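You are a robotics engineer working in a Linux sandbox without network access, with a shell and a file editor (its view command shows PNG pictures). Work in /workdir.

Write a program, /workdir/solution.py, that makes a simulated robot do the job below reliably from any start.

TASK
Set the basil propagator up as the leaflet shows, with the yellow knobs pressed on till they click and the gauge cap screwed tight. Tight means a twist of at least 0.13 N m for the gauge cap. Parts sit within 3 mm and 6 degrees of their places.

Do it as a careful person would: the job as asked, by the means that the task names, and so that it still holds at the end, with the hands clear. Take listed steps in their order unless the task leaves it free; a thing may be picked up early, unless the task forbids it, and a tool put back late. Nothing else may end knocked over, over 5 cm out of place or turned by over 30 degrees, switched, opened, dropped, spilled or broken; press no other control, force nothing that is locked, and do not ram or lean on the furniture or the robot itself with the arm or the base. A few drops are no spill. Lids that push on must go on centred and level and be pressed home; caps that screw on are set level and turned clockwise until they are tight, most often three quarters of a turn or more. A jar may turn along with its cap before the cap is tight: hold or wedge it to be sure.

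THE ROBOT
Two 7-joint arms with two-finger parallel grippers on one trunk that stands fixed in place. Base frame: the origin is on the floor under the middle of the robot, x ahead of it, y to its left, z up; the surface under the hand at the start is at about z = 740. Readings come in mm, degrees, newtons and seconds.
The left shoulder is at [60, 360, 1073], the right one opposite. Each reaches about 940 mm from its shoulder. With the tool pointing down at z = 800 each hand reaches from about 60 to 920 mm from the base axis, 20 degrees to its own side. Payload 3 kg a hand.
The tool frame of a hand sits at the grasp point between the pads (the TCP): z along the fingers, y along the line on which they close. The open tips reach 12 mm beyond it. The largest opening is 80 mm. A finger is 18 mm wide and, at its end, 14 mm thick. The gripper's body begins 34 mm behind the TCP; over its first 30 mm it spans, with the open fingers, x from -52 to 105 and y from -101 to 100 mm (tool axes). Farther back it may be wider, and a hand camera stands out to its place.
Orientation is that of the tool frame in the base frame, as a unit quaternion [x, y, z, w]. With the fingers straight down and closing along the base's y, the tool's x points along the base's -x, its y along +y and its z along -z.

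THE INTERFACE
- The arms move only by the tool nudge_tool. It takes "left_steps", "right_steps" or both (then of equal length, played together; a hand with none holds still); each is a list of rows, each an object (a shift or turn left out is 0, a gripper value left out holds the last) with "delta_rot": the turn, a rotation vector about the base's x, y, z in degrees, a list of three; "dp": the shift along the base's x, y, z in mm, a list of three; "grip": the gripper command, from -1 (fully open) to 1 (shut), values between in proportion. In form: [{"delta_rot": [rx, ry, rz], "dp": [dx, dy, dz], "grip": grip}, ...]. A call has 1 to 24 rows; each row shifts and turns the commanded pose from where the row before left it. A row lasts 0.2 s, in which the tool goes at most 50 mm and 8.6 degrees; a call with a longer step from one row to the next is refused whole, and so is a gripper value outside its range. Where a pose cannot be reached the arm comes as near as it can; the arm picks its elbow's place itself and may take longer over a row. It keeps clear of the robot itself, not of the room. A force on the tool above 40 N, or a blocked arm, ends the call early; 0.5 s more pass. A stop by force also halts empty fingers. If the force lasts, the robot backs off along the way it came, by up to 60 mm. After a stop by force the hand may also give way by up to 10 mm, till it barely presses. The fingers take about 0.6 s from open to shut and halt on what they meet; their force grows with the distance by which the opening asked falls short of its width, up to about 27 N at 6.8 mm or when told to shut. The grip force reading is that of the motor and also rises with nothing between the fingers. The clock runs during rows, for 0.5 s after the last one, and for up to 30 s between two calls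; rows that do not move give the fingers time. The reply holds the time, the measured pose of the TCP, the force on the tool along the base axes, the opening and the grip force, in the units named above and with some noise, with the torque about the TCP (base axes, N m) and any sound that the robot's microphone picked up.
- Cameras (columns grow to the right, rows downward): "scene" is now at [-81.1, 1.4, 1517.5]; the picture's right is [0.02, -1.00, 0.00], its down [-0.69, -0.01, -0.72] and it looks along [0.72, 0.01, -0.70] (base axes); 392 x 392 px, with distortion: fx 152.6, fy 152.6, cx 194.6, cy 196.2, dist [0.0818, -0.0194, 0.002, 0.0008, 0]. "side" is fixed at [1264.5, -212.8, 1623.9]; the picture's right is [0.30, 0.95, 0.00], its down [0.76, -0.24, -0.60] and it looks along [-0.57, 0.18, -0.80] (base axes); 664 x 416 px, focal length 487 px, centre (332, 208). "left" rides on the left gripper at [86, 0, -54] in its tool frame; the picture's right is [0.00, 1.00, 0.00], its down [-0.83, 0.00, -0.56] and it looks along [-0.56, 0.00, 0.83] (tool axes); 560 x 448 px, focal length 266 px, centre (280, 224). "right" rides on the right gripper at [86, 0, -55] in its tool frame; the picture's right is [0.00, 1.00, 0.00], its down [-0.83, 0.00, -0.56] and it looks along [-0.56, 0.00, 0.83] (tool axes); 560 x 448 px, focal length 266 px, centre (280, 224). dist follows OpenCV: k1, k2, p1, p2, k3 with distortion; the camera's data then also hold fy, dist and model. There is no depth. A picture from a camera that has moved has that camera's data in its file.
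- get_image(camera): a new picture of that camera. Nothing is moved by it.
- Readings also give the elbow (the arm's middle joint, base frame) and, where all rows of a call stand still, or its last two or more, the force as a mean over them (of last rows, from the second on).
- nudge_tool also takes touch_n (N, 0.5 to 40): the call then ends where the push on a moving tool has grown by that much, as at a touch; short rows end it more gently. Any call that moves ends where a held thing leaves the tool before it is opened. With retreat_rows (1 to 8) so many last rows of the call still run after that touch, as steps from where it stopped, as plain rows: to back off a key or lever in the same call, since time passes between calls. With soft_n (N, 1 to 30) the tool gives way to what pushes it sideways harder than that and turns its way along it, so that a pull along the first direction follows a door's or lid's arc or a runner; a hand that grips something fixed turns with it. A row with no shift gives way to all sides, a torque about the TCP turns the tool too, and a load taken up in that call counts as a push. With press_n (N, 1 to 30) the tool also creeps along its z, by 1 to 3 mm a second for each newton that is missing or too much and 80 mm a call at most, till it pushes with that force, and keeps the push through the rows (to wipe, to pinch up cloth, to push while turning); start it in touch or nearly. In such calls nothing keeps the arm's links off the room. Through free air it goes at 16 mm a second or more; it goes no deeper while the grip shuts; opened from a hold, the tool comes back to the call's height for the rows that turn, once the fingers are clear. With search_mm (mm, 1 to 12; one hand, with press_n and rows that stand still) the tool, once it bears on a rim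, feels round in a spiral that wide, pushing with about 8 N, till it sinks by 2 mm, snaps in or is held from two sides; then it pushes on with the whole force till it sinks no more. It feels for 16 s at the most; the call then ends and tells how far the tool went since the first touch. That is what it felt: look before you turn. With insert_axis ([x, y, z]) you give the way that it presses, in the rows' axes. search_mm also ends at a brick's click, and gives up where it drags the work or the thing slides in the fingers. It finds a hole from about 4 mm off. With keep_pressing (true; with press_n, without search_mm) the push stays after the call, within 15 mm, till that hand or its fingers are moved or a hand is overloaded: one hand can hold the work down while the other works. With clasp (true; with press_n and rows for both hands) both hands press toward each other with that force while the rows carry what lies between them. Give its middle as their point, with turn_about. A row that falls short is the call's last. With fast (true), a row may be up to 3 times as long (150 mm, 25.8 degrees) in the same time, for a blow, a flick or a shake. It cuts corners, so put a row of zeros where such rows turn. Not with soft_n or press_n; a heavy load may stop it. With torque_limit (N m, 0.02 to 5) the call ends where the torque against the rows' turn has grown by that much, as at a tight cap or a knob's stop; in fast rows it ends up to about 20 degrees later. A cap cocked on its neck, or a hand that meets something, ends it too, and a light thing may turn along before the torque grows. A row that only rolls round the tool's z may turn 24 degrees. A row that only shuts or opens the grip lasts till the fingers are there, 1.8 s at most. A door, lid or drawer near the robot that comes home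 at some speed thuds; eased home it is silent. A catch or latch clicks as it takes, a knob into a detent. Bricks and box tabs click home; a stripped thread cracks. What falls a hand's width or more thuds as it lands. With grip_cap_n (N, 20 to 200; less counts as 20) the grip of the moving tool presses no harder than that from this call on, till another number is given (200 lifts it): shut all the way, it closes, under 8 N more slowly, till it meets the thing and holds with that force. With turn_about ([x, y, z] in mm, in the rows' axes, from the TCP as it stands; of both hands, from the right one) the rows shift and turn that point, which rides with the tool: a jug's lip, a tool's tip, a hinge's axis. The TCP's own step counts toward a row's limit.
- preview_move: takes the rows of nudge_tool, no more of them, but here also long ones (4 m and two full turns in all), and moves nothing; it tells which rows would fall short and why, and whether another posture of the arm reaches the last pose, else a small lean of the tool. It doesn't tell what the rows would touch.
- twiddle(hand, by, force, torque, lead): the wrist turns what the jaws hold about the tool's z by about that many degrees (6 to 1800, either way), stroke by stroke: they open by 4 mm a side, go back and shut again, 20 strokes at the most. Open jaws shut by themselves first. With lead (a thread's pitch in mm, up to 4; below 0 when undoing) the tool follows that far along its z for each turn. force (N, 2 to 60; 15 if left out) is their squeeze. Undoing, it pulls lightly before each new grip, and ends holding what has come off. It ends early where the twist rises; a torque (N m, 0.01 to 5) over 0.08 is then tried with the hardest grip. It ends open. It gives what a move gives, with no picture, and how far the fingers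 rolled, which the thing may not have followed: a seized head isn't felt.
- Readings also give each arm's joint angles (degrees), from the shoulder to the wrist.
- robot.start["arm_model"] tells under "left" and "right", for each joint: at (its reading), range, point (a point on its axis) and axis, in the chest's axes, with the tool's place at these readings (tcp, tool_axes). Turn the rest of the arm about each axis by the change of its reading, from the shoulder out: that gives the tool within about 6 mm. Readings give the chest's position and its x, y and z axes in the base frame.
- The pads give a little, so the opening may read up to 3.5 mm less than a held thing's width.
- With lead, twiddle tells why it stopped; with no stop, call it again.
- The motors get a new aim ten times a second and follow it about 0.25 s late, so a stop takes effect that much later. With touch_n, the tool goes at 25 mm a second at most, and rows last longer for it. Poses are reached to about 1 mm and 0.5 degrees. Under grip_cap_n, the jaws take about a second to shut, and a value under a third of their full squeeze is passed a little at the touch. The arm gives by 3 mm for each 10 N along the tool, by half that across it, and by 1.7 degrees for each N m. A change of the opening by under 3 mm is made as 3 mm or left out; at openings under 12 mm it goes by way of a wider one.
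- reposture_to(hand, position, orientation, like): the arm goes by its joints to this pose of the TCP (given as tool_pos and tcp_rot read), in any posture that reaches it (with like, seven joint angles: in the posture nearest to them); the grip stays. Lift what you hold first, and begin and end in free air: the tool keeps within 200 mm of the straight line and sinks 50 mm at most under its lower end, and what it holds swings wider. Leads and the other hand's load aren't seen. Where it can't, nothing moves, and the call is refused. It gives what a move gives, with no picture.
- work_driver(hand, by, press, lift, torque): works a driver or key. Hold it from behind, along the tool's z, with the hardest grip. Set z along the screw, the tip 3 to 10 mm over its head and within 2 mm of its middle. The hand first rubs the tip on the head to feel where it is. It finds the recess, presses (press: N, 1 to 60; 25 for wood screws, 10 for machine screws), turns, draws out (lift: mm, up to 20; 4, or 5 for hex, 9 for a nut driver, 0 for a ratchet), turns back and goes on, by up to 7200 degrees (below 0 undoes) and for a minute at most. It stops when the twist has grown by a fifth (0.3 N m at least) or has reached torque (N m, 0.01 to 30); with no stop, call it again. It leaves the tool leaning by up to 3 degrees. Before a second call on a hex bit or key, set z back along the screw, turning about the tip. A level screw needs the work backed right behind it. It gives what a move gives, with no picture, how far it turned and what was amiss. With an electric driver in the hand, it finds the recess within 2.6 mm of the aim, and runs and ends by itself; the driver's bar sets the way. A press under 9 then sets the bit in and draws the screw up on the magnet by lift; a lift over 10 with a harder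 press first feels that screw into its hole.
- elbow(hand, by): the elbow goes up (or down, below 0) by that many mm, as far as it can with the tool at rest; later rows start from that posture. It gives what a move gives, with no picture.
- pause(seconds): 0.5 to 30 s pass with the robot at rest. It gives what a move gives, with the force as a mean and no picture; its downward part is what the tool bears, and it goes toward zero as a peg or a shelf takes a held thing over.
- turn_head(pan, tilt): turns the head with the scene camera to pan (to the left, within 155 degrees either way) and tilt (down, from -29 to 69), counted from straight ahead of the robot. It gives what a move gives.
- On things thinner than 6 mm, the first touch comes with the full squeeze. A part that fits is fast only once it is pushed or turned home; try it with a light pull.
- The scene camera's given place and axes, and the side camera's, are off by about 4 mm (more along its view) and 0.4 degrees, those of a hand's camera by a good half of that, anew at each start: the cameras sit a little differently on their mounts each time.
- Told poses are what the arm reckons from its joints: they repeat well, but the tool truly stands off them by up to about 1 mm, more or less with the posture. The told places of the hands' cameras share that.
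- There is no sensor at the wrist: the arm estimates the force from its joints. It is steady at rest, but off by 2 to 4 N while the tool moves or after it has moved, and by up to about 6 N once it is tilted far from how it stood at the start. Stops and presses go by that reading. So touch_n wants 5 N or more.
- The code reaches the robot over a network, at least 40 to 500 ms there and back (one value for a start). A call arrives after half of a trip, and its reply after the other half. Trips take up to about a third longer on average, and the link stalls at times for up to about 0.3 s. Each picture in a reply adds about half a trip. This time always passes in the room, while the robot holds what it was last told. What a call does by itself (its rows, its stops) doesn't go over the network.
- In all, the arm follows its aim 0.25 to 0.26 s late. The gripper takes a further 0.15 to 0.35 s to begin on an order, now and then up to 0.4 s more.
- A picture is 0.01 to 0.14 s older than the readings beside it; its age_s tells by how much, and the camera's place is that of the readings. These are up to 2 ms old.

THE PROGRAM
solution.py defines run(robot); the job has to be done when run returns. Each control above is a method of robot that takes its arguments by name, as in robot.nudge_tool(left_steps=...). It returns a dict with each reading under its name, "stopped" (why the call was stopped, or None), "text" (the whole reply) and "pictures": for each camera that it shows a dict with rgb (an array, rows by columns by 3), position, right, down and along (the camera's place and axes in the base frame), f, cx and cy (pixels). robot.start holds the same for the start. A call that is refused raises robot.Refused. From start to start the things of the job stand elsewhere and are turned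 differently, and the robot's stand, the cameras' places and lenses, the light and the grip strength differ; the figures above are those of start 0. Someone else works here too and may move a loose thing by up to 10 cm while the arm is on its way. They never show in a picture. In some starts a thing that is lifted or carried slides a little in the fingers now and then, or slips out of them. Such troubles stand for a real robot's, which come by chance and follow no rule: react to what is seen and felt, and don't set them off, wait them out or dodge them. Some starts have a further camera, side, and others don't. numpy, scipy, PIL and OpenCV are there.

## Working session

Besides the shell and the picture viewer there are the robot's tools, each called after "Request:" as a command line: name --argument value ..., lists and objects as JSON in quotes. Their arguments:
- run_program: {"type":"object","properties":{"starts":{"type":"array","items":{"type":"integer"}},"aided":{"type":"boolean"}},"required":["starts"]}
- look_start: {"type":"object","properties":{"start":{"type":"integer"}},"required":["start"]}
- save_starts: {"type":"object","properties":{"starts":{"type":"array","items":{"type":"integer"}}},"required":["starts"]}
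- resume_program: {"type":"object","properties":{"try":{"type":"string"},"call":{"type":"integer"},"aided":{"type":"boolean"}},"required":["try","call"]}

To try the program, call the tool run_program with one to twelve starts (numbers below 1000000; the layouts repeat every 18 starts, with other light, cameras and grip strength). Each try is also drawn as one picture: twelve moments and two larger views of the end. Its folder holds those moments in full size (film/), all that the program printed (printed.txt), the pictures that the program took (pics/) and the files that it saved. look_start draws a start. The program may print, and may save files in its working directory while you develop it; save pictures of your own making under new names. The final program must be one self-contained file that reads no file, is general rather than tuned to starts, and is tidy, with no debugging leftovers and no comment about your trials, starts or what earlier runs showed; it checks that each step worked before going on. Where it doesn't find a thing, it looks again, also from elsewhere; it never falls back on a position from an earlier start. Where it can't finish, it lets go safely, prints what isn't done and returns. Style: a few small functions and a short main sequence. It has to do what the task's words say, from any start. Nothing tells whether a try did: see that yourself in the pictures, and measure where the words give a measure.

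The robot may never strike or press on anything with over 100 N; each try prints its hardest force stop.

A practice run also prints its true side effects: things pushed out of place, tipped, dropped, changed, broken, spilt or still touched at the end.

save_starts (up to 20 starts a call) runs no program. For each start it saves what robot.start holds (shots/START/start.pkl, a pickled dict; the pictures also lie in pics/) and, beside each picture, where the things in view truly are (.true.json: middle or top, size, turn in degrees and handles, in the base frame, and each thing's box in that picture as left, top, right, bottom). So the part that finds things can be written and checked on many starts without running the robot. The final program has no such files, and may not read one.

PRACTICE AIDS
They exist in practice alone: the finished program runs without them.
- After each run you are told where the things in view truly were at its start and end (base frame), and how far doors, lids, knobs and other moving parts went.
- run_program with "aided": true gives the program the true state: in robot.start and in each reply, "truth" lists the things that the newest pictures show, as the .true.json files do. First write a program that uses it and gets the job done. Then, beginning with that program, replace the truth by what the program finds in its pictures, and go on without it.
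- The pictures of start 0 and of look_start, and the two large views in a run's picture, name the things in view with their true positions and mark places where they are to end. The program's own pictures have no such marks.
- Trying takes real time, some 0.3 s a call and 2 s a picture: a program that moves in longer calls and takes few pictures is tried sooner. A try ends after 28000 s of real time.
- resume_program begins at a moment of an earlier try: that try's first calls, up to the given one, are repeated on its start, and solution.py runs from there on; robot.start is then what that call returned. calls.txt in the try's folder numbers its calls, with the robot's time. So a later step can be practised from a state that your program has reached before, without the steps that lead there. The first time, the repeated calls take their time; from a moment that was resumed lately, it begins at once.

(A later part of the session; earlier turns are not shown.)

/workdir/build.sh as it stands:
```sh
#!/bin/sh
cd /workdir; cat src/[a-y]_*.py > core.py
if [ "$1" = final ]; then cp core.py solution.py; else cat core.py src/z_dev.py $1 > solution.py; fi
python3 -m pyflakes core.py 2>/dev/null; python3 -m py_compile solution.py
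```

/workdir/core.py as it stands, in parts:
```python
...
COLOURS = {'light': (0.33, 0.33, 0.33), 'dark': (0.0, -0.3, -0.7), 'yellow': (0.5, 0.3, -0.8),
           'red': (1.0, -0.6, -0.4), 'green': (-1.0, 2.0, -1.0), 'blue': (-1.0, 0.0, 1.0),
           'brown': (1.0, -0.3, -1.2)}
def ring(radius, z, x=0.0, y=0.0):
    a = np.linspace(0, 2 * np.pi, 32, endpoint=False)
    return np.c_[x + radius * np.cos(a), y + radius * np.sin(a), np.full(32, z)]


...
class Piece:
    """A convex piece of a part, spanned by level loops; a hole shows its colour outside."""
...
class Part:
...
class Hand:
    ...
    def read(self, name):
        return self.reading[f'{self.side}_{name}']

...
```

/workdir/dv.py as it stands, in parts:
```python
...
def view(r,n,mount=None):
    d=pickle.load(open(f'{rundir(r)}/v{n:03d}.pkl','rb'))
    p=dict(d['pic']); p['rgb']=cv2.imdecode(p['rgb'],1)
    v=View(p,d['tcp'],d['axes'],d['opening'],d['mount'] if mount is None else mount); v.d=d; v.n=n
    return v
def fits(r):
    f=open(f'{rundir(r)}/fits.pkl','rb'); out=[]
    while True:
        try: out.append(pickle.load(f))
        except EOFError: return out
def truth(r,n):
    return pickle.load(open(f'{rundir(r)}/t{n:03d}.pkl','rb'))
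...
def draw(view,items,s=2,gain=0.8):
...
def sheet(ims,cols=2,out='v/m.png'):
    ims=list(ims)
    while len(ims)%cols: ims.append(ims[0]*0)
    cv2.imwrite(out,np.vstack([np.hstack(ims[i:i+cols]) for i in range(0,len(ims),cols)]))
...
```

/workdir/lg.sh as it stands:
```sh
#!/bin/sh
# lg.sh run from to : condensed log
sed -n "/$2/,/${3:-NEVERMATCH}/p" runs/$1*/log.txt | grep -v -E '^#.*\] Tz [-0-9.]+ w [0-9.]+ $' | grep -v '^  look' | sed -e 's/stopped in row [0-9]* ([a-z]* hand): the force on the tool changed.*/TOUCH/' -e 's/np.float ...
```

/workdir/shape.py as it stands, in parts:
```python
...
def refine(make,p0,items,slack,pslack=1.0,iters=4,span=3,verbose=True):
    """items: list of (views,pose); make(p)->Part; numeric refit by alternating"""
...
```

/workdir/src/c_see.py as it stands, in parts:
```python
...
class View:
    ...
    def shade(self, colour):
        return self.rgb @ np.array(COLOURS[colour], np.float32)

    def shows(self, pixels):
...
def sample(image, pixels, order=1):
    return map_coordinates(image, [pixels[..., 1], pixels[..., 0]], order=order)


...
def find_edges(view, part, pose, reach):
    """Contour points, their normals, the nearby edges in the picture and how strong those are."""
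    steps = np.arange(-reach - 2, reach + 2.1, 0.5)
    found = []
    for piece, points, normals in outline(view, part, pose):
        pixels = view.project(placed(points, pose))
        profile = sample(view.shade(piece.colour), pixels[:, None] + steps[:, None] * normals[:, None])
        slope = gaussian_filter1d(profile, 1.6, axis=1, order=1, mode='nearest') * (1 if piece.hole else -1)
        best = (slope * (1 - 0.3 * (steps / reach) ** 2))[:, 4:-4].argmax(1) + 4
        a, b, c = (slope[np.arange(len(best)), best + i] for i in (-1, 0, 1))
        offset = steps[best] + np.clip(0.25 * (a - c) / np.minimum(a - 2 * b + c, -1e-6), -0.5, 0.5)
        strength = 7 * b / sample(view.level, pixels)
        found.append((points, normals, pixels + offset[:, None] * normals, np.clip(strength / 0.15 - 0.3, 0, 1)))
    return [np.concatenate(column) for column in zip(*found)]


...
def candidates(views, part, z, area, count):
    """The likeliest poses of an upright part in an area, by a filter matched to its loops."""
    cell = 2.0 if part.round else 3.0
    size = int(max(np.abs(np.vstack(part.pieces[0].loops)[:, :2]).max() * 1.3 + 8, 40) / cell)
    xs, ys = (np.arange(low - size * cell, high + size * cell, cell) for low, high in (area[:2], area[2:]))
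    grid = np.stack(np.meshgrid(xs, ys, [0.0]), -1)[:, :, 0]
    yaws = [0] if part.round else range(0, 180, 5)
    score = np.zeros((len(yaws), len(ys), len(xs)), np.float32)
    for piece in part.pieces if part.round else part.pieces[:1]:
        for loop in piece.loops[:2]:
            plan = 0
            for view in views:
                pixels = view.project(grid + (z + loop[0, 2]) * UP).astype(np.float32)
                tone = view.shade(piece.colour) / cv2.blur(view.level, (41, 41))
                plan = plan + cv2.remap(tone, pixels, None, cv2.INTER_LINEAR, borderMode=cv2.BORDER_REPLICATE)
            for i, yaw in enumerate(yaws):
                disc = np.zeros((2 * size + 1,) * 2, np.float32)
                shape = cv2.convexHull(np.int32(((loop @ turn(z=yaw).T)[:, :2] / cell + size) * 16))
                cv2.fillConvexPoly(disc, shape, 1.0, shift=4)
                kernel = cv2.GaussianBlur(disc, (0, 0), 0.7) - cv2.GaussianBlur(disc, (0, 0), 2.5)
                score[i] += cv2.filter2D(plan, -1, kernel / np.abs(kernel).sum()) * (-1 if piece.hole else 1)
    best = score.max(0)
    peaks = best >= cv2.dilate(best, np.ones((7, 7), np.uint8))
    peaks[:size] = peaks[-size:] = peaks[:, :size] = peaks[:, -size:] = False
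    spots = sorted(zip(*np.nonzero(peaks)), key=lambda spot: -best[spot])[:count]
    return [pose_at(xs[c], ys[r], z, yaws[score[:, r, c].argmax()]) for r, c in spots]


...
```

```bash
cd /workdir && ./lg.sh 012 'INSTALL pot' 'Traceback' 170 | grep -v 'fit deck'; python3 dv.py 012 4 0.86 39 40 41 42 43r 44 48 49r 50 53 54 56
```

```text
INSTALL pot (53, -41, -28) Plan(lean=0, pick_yaw=3.3, place_yaw=7.0, gap=8.0) [ 779.9 -317.5 744.]
 fit pot v[60] -> [ 780.8 -317.7 744.] d [ 0.8 -0.2 0.] m 0.71 
 fit pot v[60, 61] -> [ 780.9 -317.8 743.7] d [ 0.2 -0.1 -0.3] m 0.59 
 fit pot v[62] -> [ 780. -318.2 743.7] d [-0.9 -0.4 0.] m 0.38 
held [ 0.9 -0.6 46.9] 47.9 short -0.30601533446633766
 fit pot v[63] -> [683.1 -44.5 816.5 3.6 -0.1 -0.6] d [ 3. 0.8 -2.1 0. -0. -0.4] m 0.46 
short [ 0.2 0.9 -1.4]
 fit pot rim v[65] -> [679. -43.4 769.2] d [-0. 0.4 -2.7] m 0.76 
INSTALL pot (-53, -41, -28) Plan(lean=0, pick_yaw=-15.8, place_yaw=-20.8, gap=7.8) [ 702.6 -313. 744.]
 fit pot v[66] -> [ 703.1 -313.2 744.] d [ 0.5 -0.1 0.] m 0.86 
 fit pot v[66, 67] -> [ 704. -313.4 741.9] d [ 1. -0.2 -2.1] m 0.75 
 fit pot v[68] -> [ 705.1 -312.3 741.9] d [1.1 1.1 0.] m 0.44 
held [-0.4 0.3 46.5] 46.9 short -0.8768491152837896
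 fit pot v[69] -> [ 669. -149.2 817.8 -4.7 -0.2 -1.3] d [ 1.9 -0. -0.4 0. -0.4 -1.3] m 0.66 
short [ 0.4 -0.1 -0.7]
 fit pot rim v[71] -> [ 665.5 -150.6 769.4] d [-0.6 0.4 -2.7] m 0.72 
INSTALL pot (53, 41, -28) Plan(lean=0, pick_yaw=5.2, place_yaw=81.1, gap=7.7) [ 625.1 -308.6 744.]
 fit pot v[72] -> [ 624.7 -308.4 744.] d [-0.3 0.2 0.] m 0.84 
 fit pot v[72, 73] -> [ 625.7 -308.5 742.2] d [ 0.9 -0.1 -1.8] m 0.70 
 fit pot v[74] -> [ 626.3 -308.6 742.2] d [ 0.6 -0.1 0.] m 0.44 
held [-0.3 0. 47.8] 47.6 short 0.6369930080021504
 fit pot v[75] -> [599.4 -33.3 817.4 76.3 1.1 -0.4] d [ 1.2 1.6 -1.3 0. 1. -0.1] m 0.65 
#364 533.1 r n15  [596.7, -36.9, 848.5] F [-0.8, 1.9, -0.4] Tz 0.21 w 47.6 TOUCH
short [ 0.3 1. 26.9]
 fit pot rim v[77] -> [597.2 -34. 769.4] d [-0.1 2.6 -3.2] m 0.78 
INSTALL pot (-53, 41, -28) Plan(lean=6, pick_yaw=42.7, place_yaw=2.5, gap=14.4) [ 858.2 -322.1 744.]
 fit pot v[78] -> [ 859.2 -323.1 744.] d [ 1. -1. 0.] m 0.62 
 fit pot v[78, 79] -> [ 859.6 -322.4 742.1] d [ 0.3 0.7 -1.9] m 0.55 
 fit pot v[80] -> [ 860. -322. 742.1] d [0.4 0.4 0.] m 0.50 
held [ 4.2 -0.6 46.9] 46.9 short -1.0893998793417268
 fit pot v[81] -> [ 586.5 -140.7 818.5 -40.1 -0.3 -0.5] d [ 2. 0.7 -0.4 0. -0.1 -0.7] m 0.68 
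#394 566.6 r n15  [578.4, -141.3, 851.1] F [-1.5, 1.1, 0.7] Tz -0.01 w 46.9 TOUCH
short [-0.6 -0.1 31.5]
 fit pot rim v[83] -> [ 588.7 -140.8 769.1] d [ 6.8 0.2 -3.2] m 0.23 
INSTALL seedling (53, -41, -25) Plan(lean=0, pick_yaw=-3.0, place_yaw=27.0, gap=1.4) [ 620.3 -390. 744.]
 fit seedling v[84] -> [ 620.7 -390.1 744.] d [ 0.4 -0.1 0.] m 0.82 
 fit seedling v[84, 85] -> [ 621.4 -390.3 741.6] d [ 0.7 -0.2 -2.4] m 0.72 
 fit seedling v[86] -> [ 625.2 -388.1 741.6] d [3.7 2.2 0.] m 0.09 
held [-3.2 1.7 55.9] 16.7 short 0.19501562287439356
 fit seedling v[87] -> [676.5 -46.6 830.4 30.2 -4. -4.4] d [-0.3 -0.2 -0.2 0. -3.8 -4.1] m 0.15 
 fit pot rim v[87] -> [677.9 -46.2 772.1] d [-1.2 -0. 0.] m 0.71 
#425 603.2 r n19  [675.8, -49.3, 842.0] F [0.0, 2.3, 1.6] Tz 0.01 w 16.7 TOUCH
short [ 0.3 0.2 11. ]
 fit seedling v[89] -> [677.2 -47.4 773.5] d [-1.1 -1.1 -1.6] m 0.26 
INSTALL seedling (-53, -41, -25) Plan(lean=0, pick_yaw=-3.1, place_yaw=-10.9, gap=1.4) [ 698.5 -394.8 744.]
 fit seedling v[90] -> [ 698.4 -395.2 744.] d [-0.1 -0.4 0.] m 0.79 
 fit seedling v[90, 91] -> [ 699. -395.1 742.2] d [ 0.6 0.1 -1.8] m 0.74 
 fit seedling v[92] -> [ 701.8 -392.8 742.2] d [2.8 2.3 0.] m 0.10 
held [-2.5 2.7 55.6] 15.0 short -0.11786271583321195
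 fit seedling v[93] -> [ 665.8 -151.5 829. -7.8 -1.2 -0. ] d [ 0.1 0.7 -1. 0. -1. -0.1] m 0.13 
 fit pot rim v[93] -> [ 663.6 -150.7 772.2] d [-1.6 0.8 0.] m 0.66 
short [ 0.3 0.2 -1.2]
 fit seedling v[95] -> [ 665.6 -151.1 770.1] d [ 1. -0.2 -5.1] m 0.31 
INSTALL seedling (53, 41, -25) Plan(lean=0, pick_yaw=-3.1, place_yaw=71.1, gap=1.5) [ 776.7 -399.4 744.]
 fit seedling v[96] -> [ 776.2 -399.5 744.] d [-0.5 -0.1 0.] m 0.84 
 fit seedling v[96, 97] -> [ 776.8 -399.6 742.7] d [ 0.5 -0.1 -1.3] m 0.69 
 fit seedling v[98] -> [ 780. -401.6 742.7] d [ 3.2 -2. 0.] m 0.07 
held [-3.2 -1.9 55.5] 16.3 short -0.28585933105728145
 fit seedling v[99] -> [596.8 -35.8 828.1 74.6 0.2 -0.2] d [ 0.1 -0.1 -1.8 0. 0.3 -0.6] m 0.13 
 fit pot rim v[99] -> [595.9 -34.7 772.3] d [-0.3 0.9 0.] m 0.63 
short [ 0.1 0.2 -1.5]
 fit seedling v[101] -> [596. -33.9 771.9] d [-0.2 1.7 -3.6] m 0.27 
INSTALL seedling (-53, 41, -25) Plan(lean=0, pick_yaw=-3.1, place_yaw=22.7, gap=1.5) [ 852. -403.7 744.]
 fit seedling v[102] -> [ 854.4 -404.4 744.] d [ 2.3 -0.7 0.] m 0.77 
 fit seedling v[102, 103] -> [ 854.8 -404.4 742.9] d [ 0.4 0. -1.1] m 0.70 
 fit seedling v[104] -> [ 856. -406.5 742.9] d [ 1.2 -2.1 0.] m 0.12 
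held [-0.6 -2.1 55.3] 14.3 short -0.2690942865905299
#504 703.5 r n1 [585.1, -140.9, 891.9] F [0.0, 2.1, 6.7] Tz 0.05 w 13.9 stops so far: 1, the hardest at 48 N|stopped in row 1 (right hand): the force on the tool passed i
Traceback (most recent call last):
```

View /workdir/v/m.png

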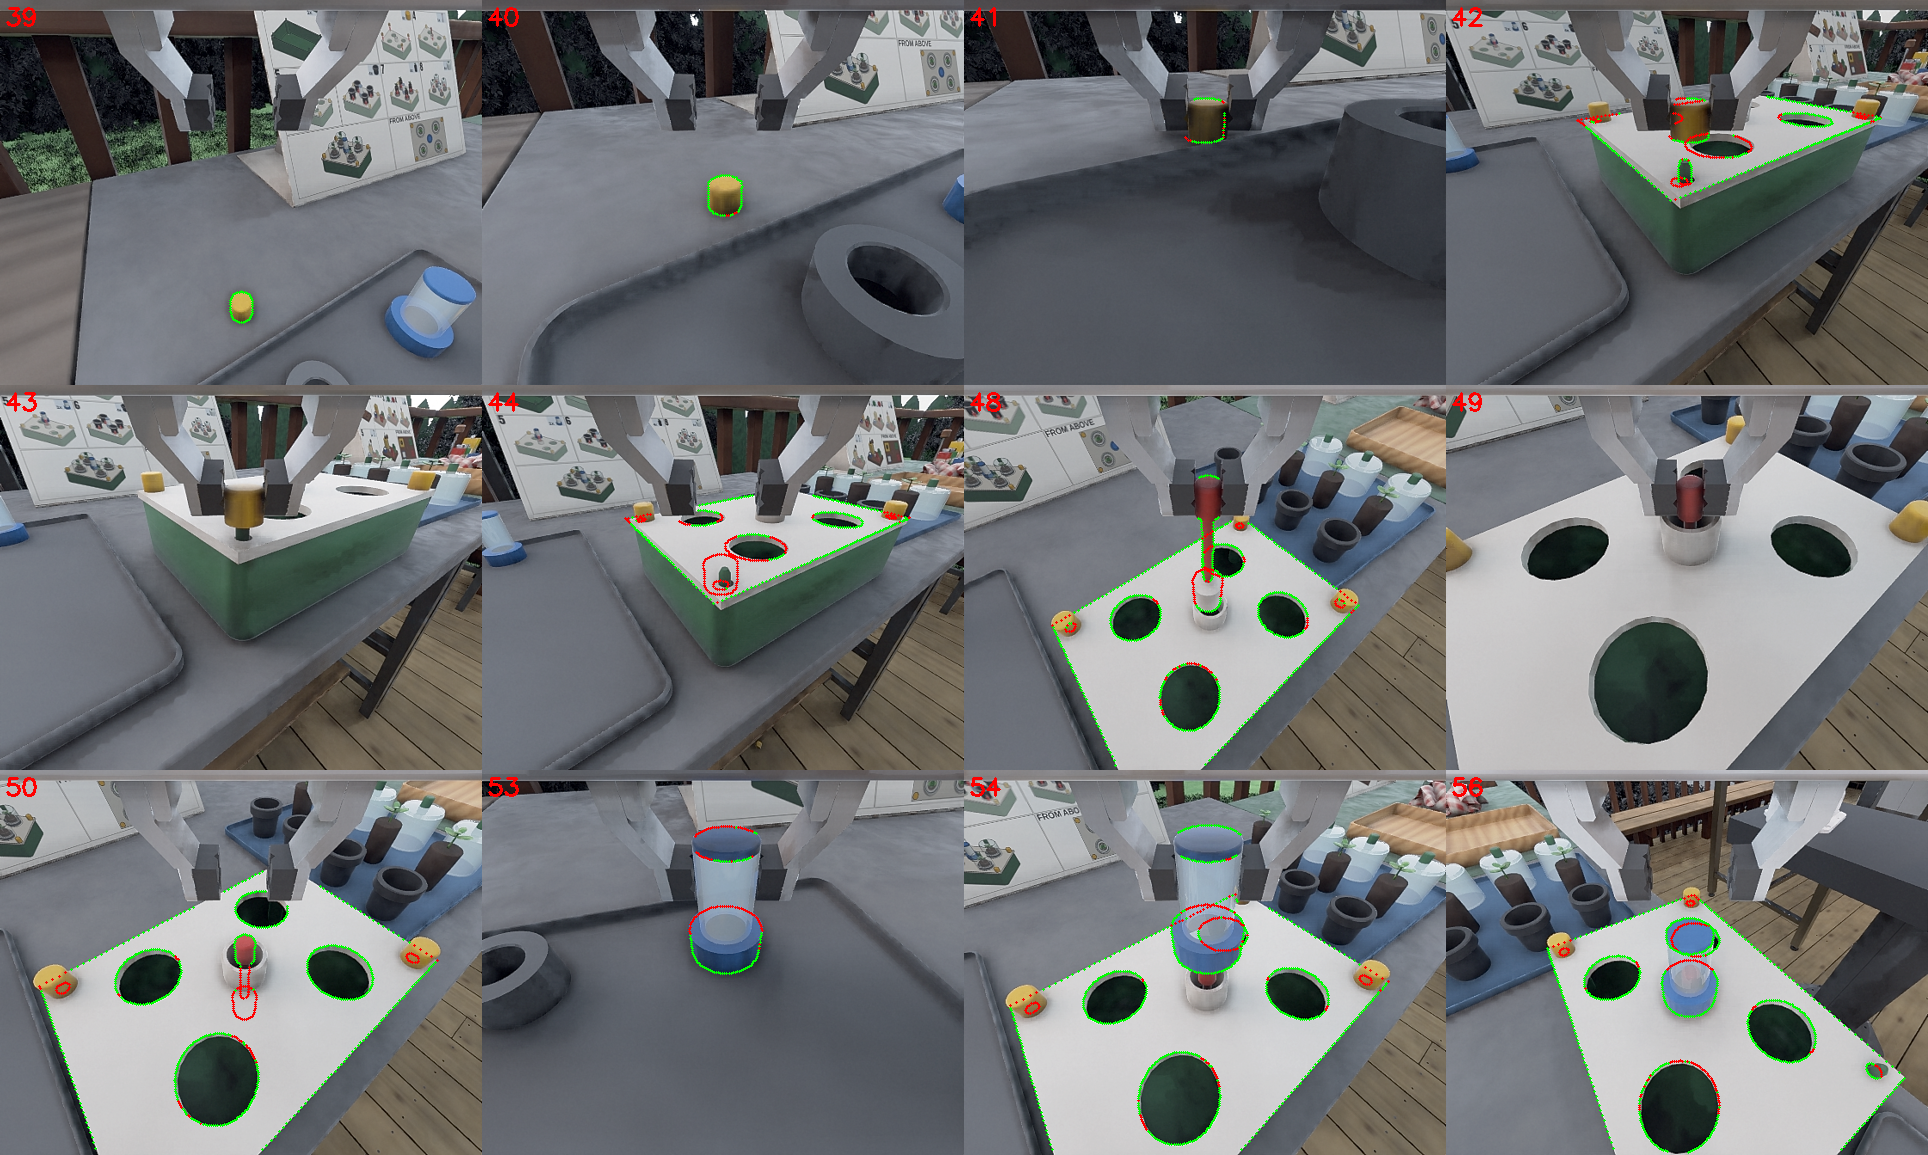

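```bash
cd /workdir && python3 dv.py 012 4 0.86 61 62 63 65 74 75 76r 83 85 86r 87r 101
```

```text
(no output)
```

View /workdir/v/m.png

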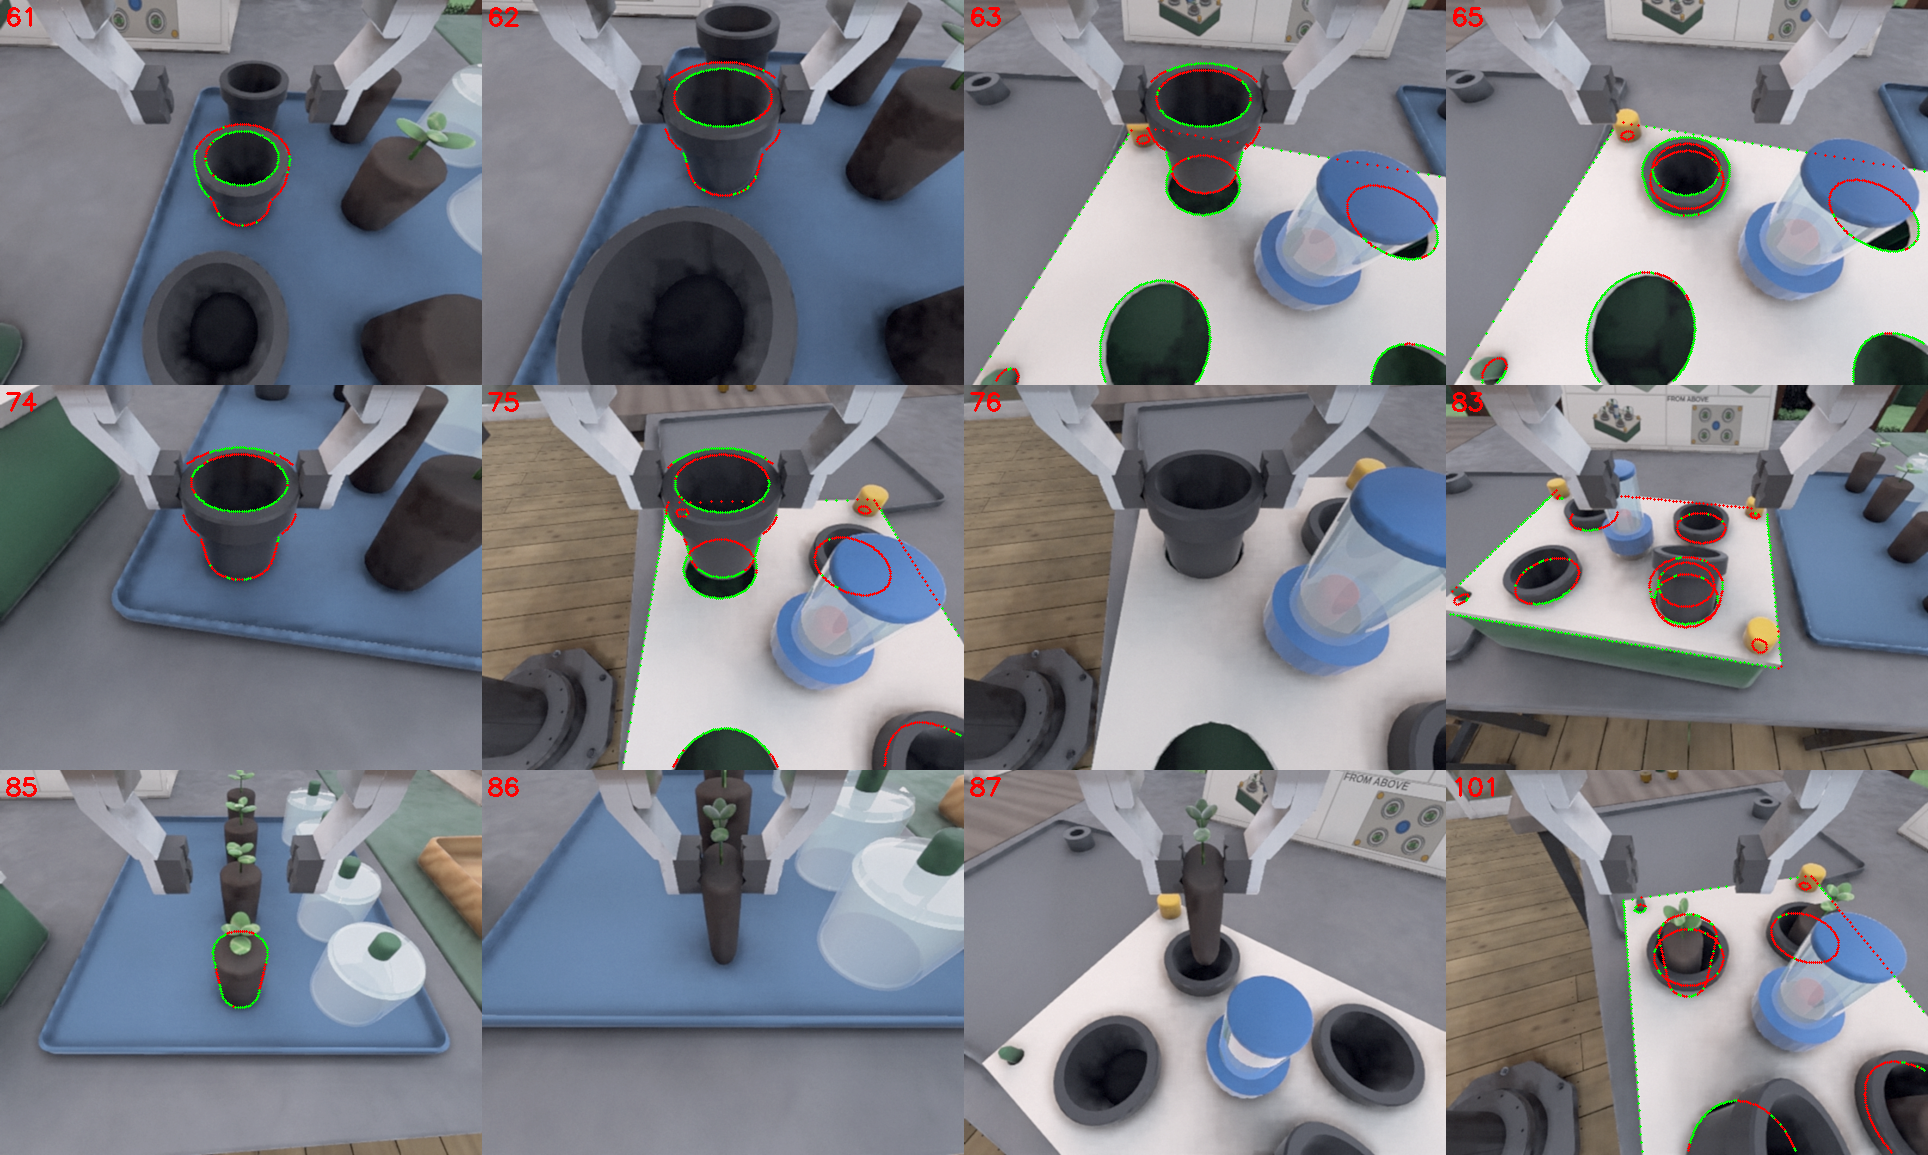

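```bash
cd /workdir && python3 - <<'E'
from dv import *
seen={}
for n in range(1,100):
    try: T=truth('012',n)
    except Exception: continue
    for t in (T['things'] if isinstance(T,dict) else T):
        seen.setdefault(t['name'],set()).add((tuple(t['size']),tuple(t['foot_top_z'])))
for k,v in seen.items(): print(k,sorted(v)[:6])
ims=[]
for n,box in ((18,(210,270,350,410)),(30,(210,270,350,410)),(23,(210,170,350,310)),(37,(210,140,350,400)),(48,(210,140,350,400)),(54,(210,180,350,400)),(52,(210,120,350,340)),(73,(190,160,370,340))):
    v=view('012',n); x0,y0,x1,y1=box
    im=v.picture['rgb'][y0:y1,x0:x1,::-1][::-1,::-1]
    im=cv2.resize((255*(im/255.)**0.7).astype(np.uint8),None,fx=3.2,fy=3.2,interpolation=cv2.INTER_CUBIC)
    c=np.zeros((840 if len(ims)>=3 and len(ims)<7 else 580,470,3),np.uint8); h,w=min(im.shape[0],c.shape[0]),min(im.shape[1],470); c[:h,:w]=im[:h,:w]; ims.append(c)
cv2.imwrite('v/m.png',np.vstack([np.hstack(ims[:3]+ims[7:]),np.hstack(ims[3:7])]))
E
```

```text
propagator tank [((230.0, 160.0, 76.0), (740.0, 816.0))]
planting deck [((230.0, 160.0, 28.0), (744.0, 772.0)), ((230.0, 160.0, 28.0), (800.0, 828.0)), ((230.0, 160.0, 28.0), (829.0, 859.0))]
level float [((20.0, 20.0, 98.0), (744.0, 842.0)), ((20.0, 20.0, 98.0), (746.0, 844.0)), ((20.0, 20.0, 98.0), (747.0, 845.0)), ((20.0, 20.0, 98.0), (758.0, 856.0)), ((20.0, 20.0, 98.0), (846.0, 944.0))]
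seedling pot [((51.0, 51.0, 45.0), (744.0, 789.0)), ((51.0, 51.0, 45.0), (772.0, 817.0)), ((51.0, 51.0, 45.0), (773.0, 819.0)), ((51.0, 51.0, 45.0), (776.0, 853.0)), ((51.0, 51.0, 45.0), (802.0, 849.0)), ((51.0, 51.0, 45.0), (806.0, 851.0))]
basil seedling [((34.0, 34.0, 73.0), (744.0, 817.0)), ((34.0, 34.0, 73.0), (744.0, 818.0)), ((34.0, 34.0, 73.0), (775.0, 848.0)), ((34.0, 34.0, 73.0), (776.0, 849.0)), ((34.0, 34.0, 73.0), (788.0, 862.0)), ((34.0, 34.0, 73.0), (831.0, 905.0))]
clear dome [((60.0, 58.0, 64.0), (744.0, 808.0))]
locking knob [((18.0, 18.0, 15.0), (-3.0, 21.0)), ((18.0, 18.0, 15.0), (740.0, 755.0)), ((18.0, 18.0, 15.0), (816.0, 831.0)), ((18.0, 18.0, 15.0), (829.0, 844.0))]
```

View /workdir/v/m.png

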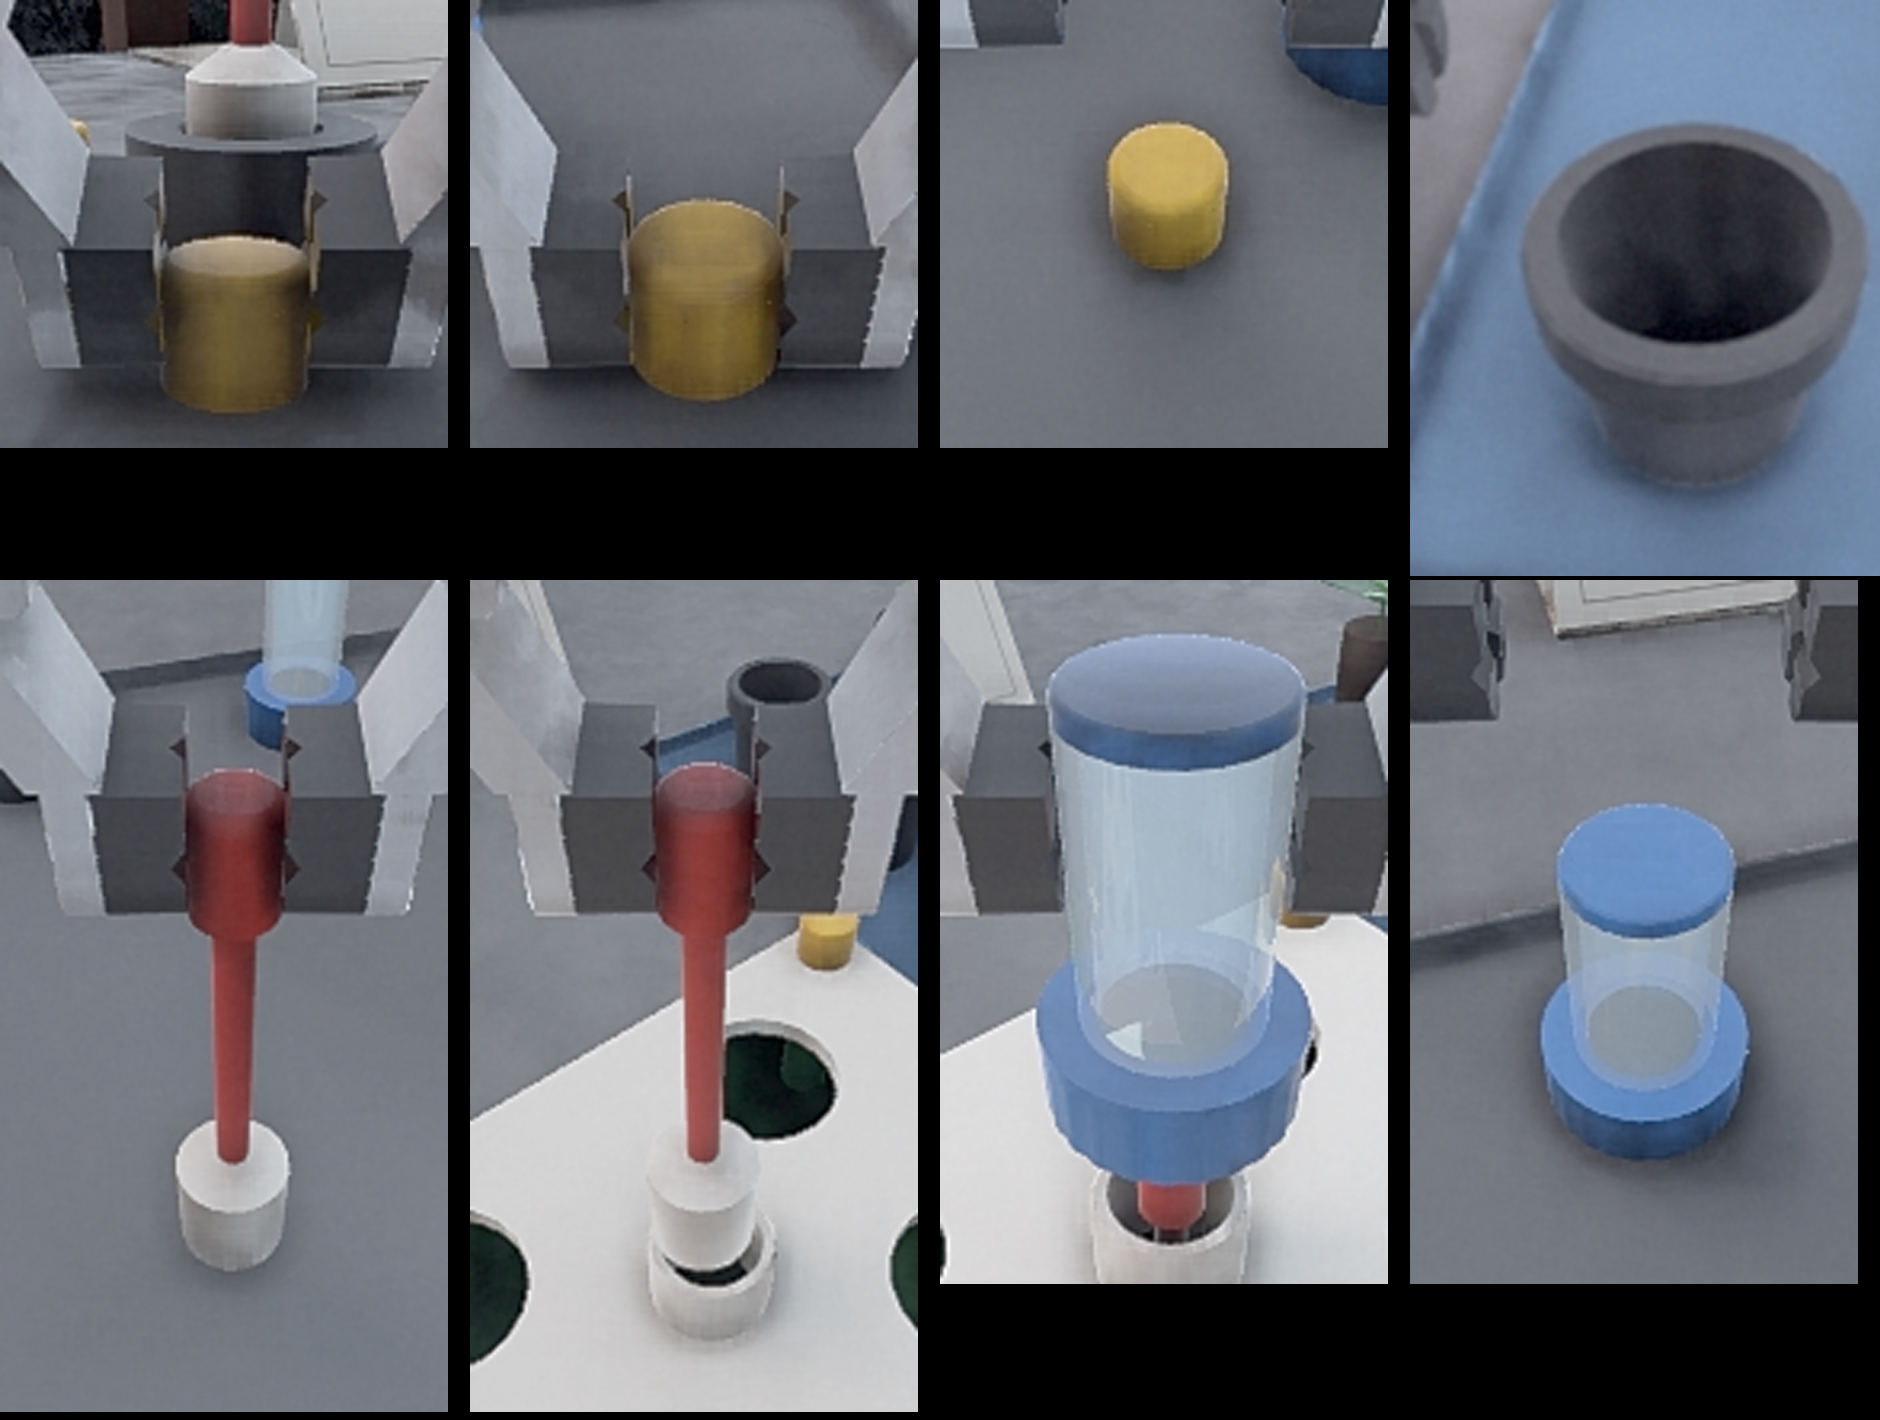

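```bash
cd /workdir && python3 - <<'E'
p='src/c_see.py'; s=open(p).read()
s=s.replace('''        return self.rgb @ np.array(COLOURS[colour], np.float32)
''','''        """How much each pixel has of a colour, and the scale that a step in it is judged by."""
        tone = self.rgb @ np.array(COLOURS[colour], np.float32)
        if colour in ('light', 'dark'):
            return tone, self.level
        return tone / (self.rgb.max(2) + 12), np.ones_like(tone)
''')
s=s.replace('''        profile = sample(view.shade(piece.colour), pixels''','''        tone, scale = view.shade(piece.colour)
        profile = sample(tone, pixels''')
s=s.replace("strength = 7 * b / sample(view.level, pixels)","strength = 7 * b / sample(scale, pixels)")
s=s.replace('''                tone = view.shade(piece.colour) / cv2.blur(view.level, (41, 41))
                plan = plan + cv2.remap(tone, pixels''','''                tone, scale = view.shade(piece.colour)
                plan = plan + cv2.remap(tone / cv2.blur(scale, (41, 41)), pixels''')
open(p,'w').write(s)
E
./build.sh; cat > sh2.py <<'E'
from shape import *
import sys
def items(r,name,groups,z):
    F=[f for f in fits(r) if f[1]==name]; out=[]
    for g in groups:
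        f=[f for f in F if g[-1] in f[0]][0]; q=f[3].copy(); q[2]=z; q[4:]=0
        out.append(([view(r,n,f[5]) for n in g],q))
    return out
S=[3,3,0,0,0,0]
def go(make,p0,it,S=S,ps=1.0):
    p,poses,ms=refine(make,p0,it,S,ps,iters=4,span=4,verbose=False); print(make.__name__,p.round(2).tolist(),np.round(ms,2)*100,[q[:3].round(1).tolist() for q in poses]); return [draw(v[-1],[(make(p),q)],1.15) for (v,_),q in list(zip(it,poses))[:1]]
P=lambda pcs: Part('x',pcs,[],0,0)
def knob(p): return P([Piece('yellow',[ring(p[0],0),ring(p[0],p[1]-1),ring(p[0]-p[2],p[1])])])
def cap(p): return P([Piece('blue',[ring(p[0],0),ring(p[0],p[1])]),Piece('blue',[ring(p[2],p[3]),ring(p[2],p[4])])])
def pot(p): return P([Piece('dark',[ring(p[0],p[1]),ring(p[0],44),ring(p[0]-p[2],45)]),Piece('dark',[ring(p[3],0),ring(p[4],p[1])]),Piece('light',[ring(p[5],45)],True)])
def seed(p): return P([Piece('brown',[ring(p[0],0),ring(p[1],p[2])])])
def flo(p): return P([Piece('red',[ring(p[0],p[1]),ring(p[0],p[2])]),Piece('red',[ring(p[3],p[4]),ring(p[3],p[1])]),Piece('light',[ring(p[5],0),ring(p[5],p[6]),ring(3,p[4])])])
ims=[]
ims+=go(knob,[9,15,1],items('012','knob',[(16,17),(22,23),(28,29)],744)+items('012','knob',[(21,),(27,),(33,)],805)+items('009','knob',[(21,22),(28,29),(36,37),(43,44)],744))
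ims+=go(cap,[19,15,12.8,56.5,59],items('012','gauge cap',[(51,52)],744))
ims+=go(pot,[25.4,33,.5,19,21,19.5],items('012','pot',[(60,61),(66,67),(72,73),(78,79)],744))
ims+=go(seed,[15,17,52],items('012','seedling',[(84,85),(90,91),(96,97),(102,103)],744))
ims+=go(flo,[6,83,98,3,30,10,26],items('012','float',[(45,46)],744))
sheet(ims,3)
E
python3 sh2.py
```

```text
knob [9.28, 14.73, 0.93] [ 96.  92.  87.  91.  83.  81. 100.  93.  96.  78.] [[785.8, 274.0, 744.0], [776.2, 165.3, 744.0], [778.1, 106.1, 744.0], [700.6, -198.9, 805.0], [563.2, -198.4, 805.0], [698.6, 8.6, 805.0], [773.0, 216.1, 744.0], [775.6, 155.9, 744.0], [805.2, 355.5, 744.0], [848.7, 362.4, 744.0]]
cap [19.62, 14.24, 13.11, 54.15, 56.37] [88.] [[835.7, 147.5, 744.0]]
pot [25.08, 33.77, 1.1, 19.39, 18.42, 19.71] [71. 85. 86. 70.] [[780.8, -317.6, 744.0], [702.9, -313.0, 744.0], [624.7, -308.6, 744.0], [858.5, -323.2, 744.0]]
seed [15.26, 16.9, 48.6] [80. 82. 78. 76.] [[622.0, -390.4, 744.0], [700.0, -395.1, 744.0], [777.8, -399.7, 744.0], [855.8, -404.4, 744.0]]
flo [5.92, 81.86, 96.32, 2.85, 29.41, 9.92, 25.04] [95.] [[632.4, 221.5, 744.0]]
```

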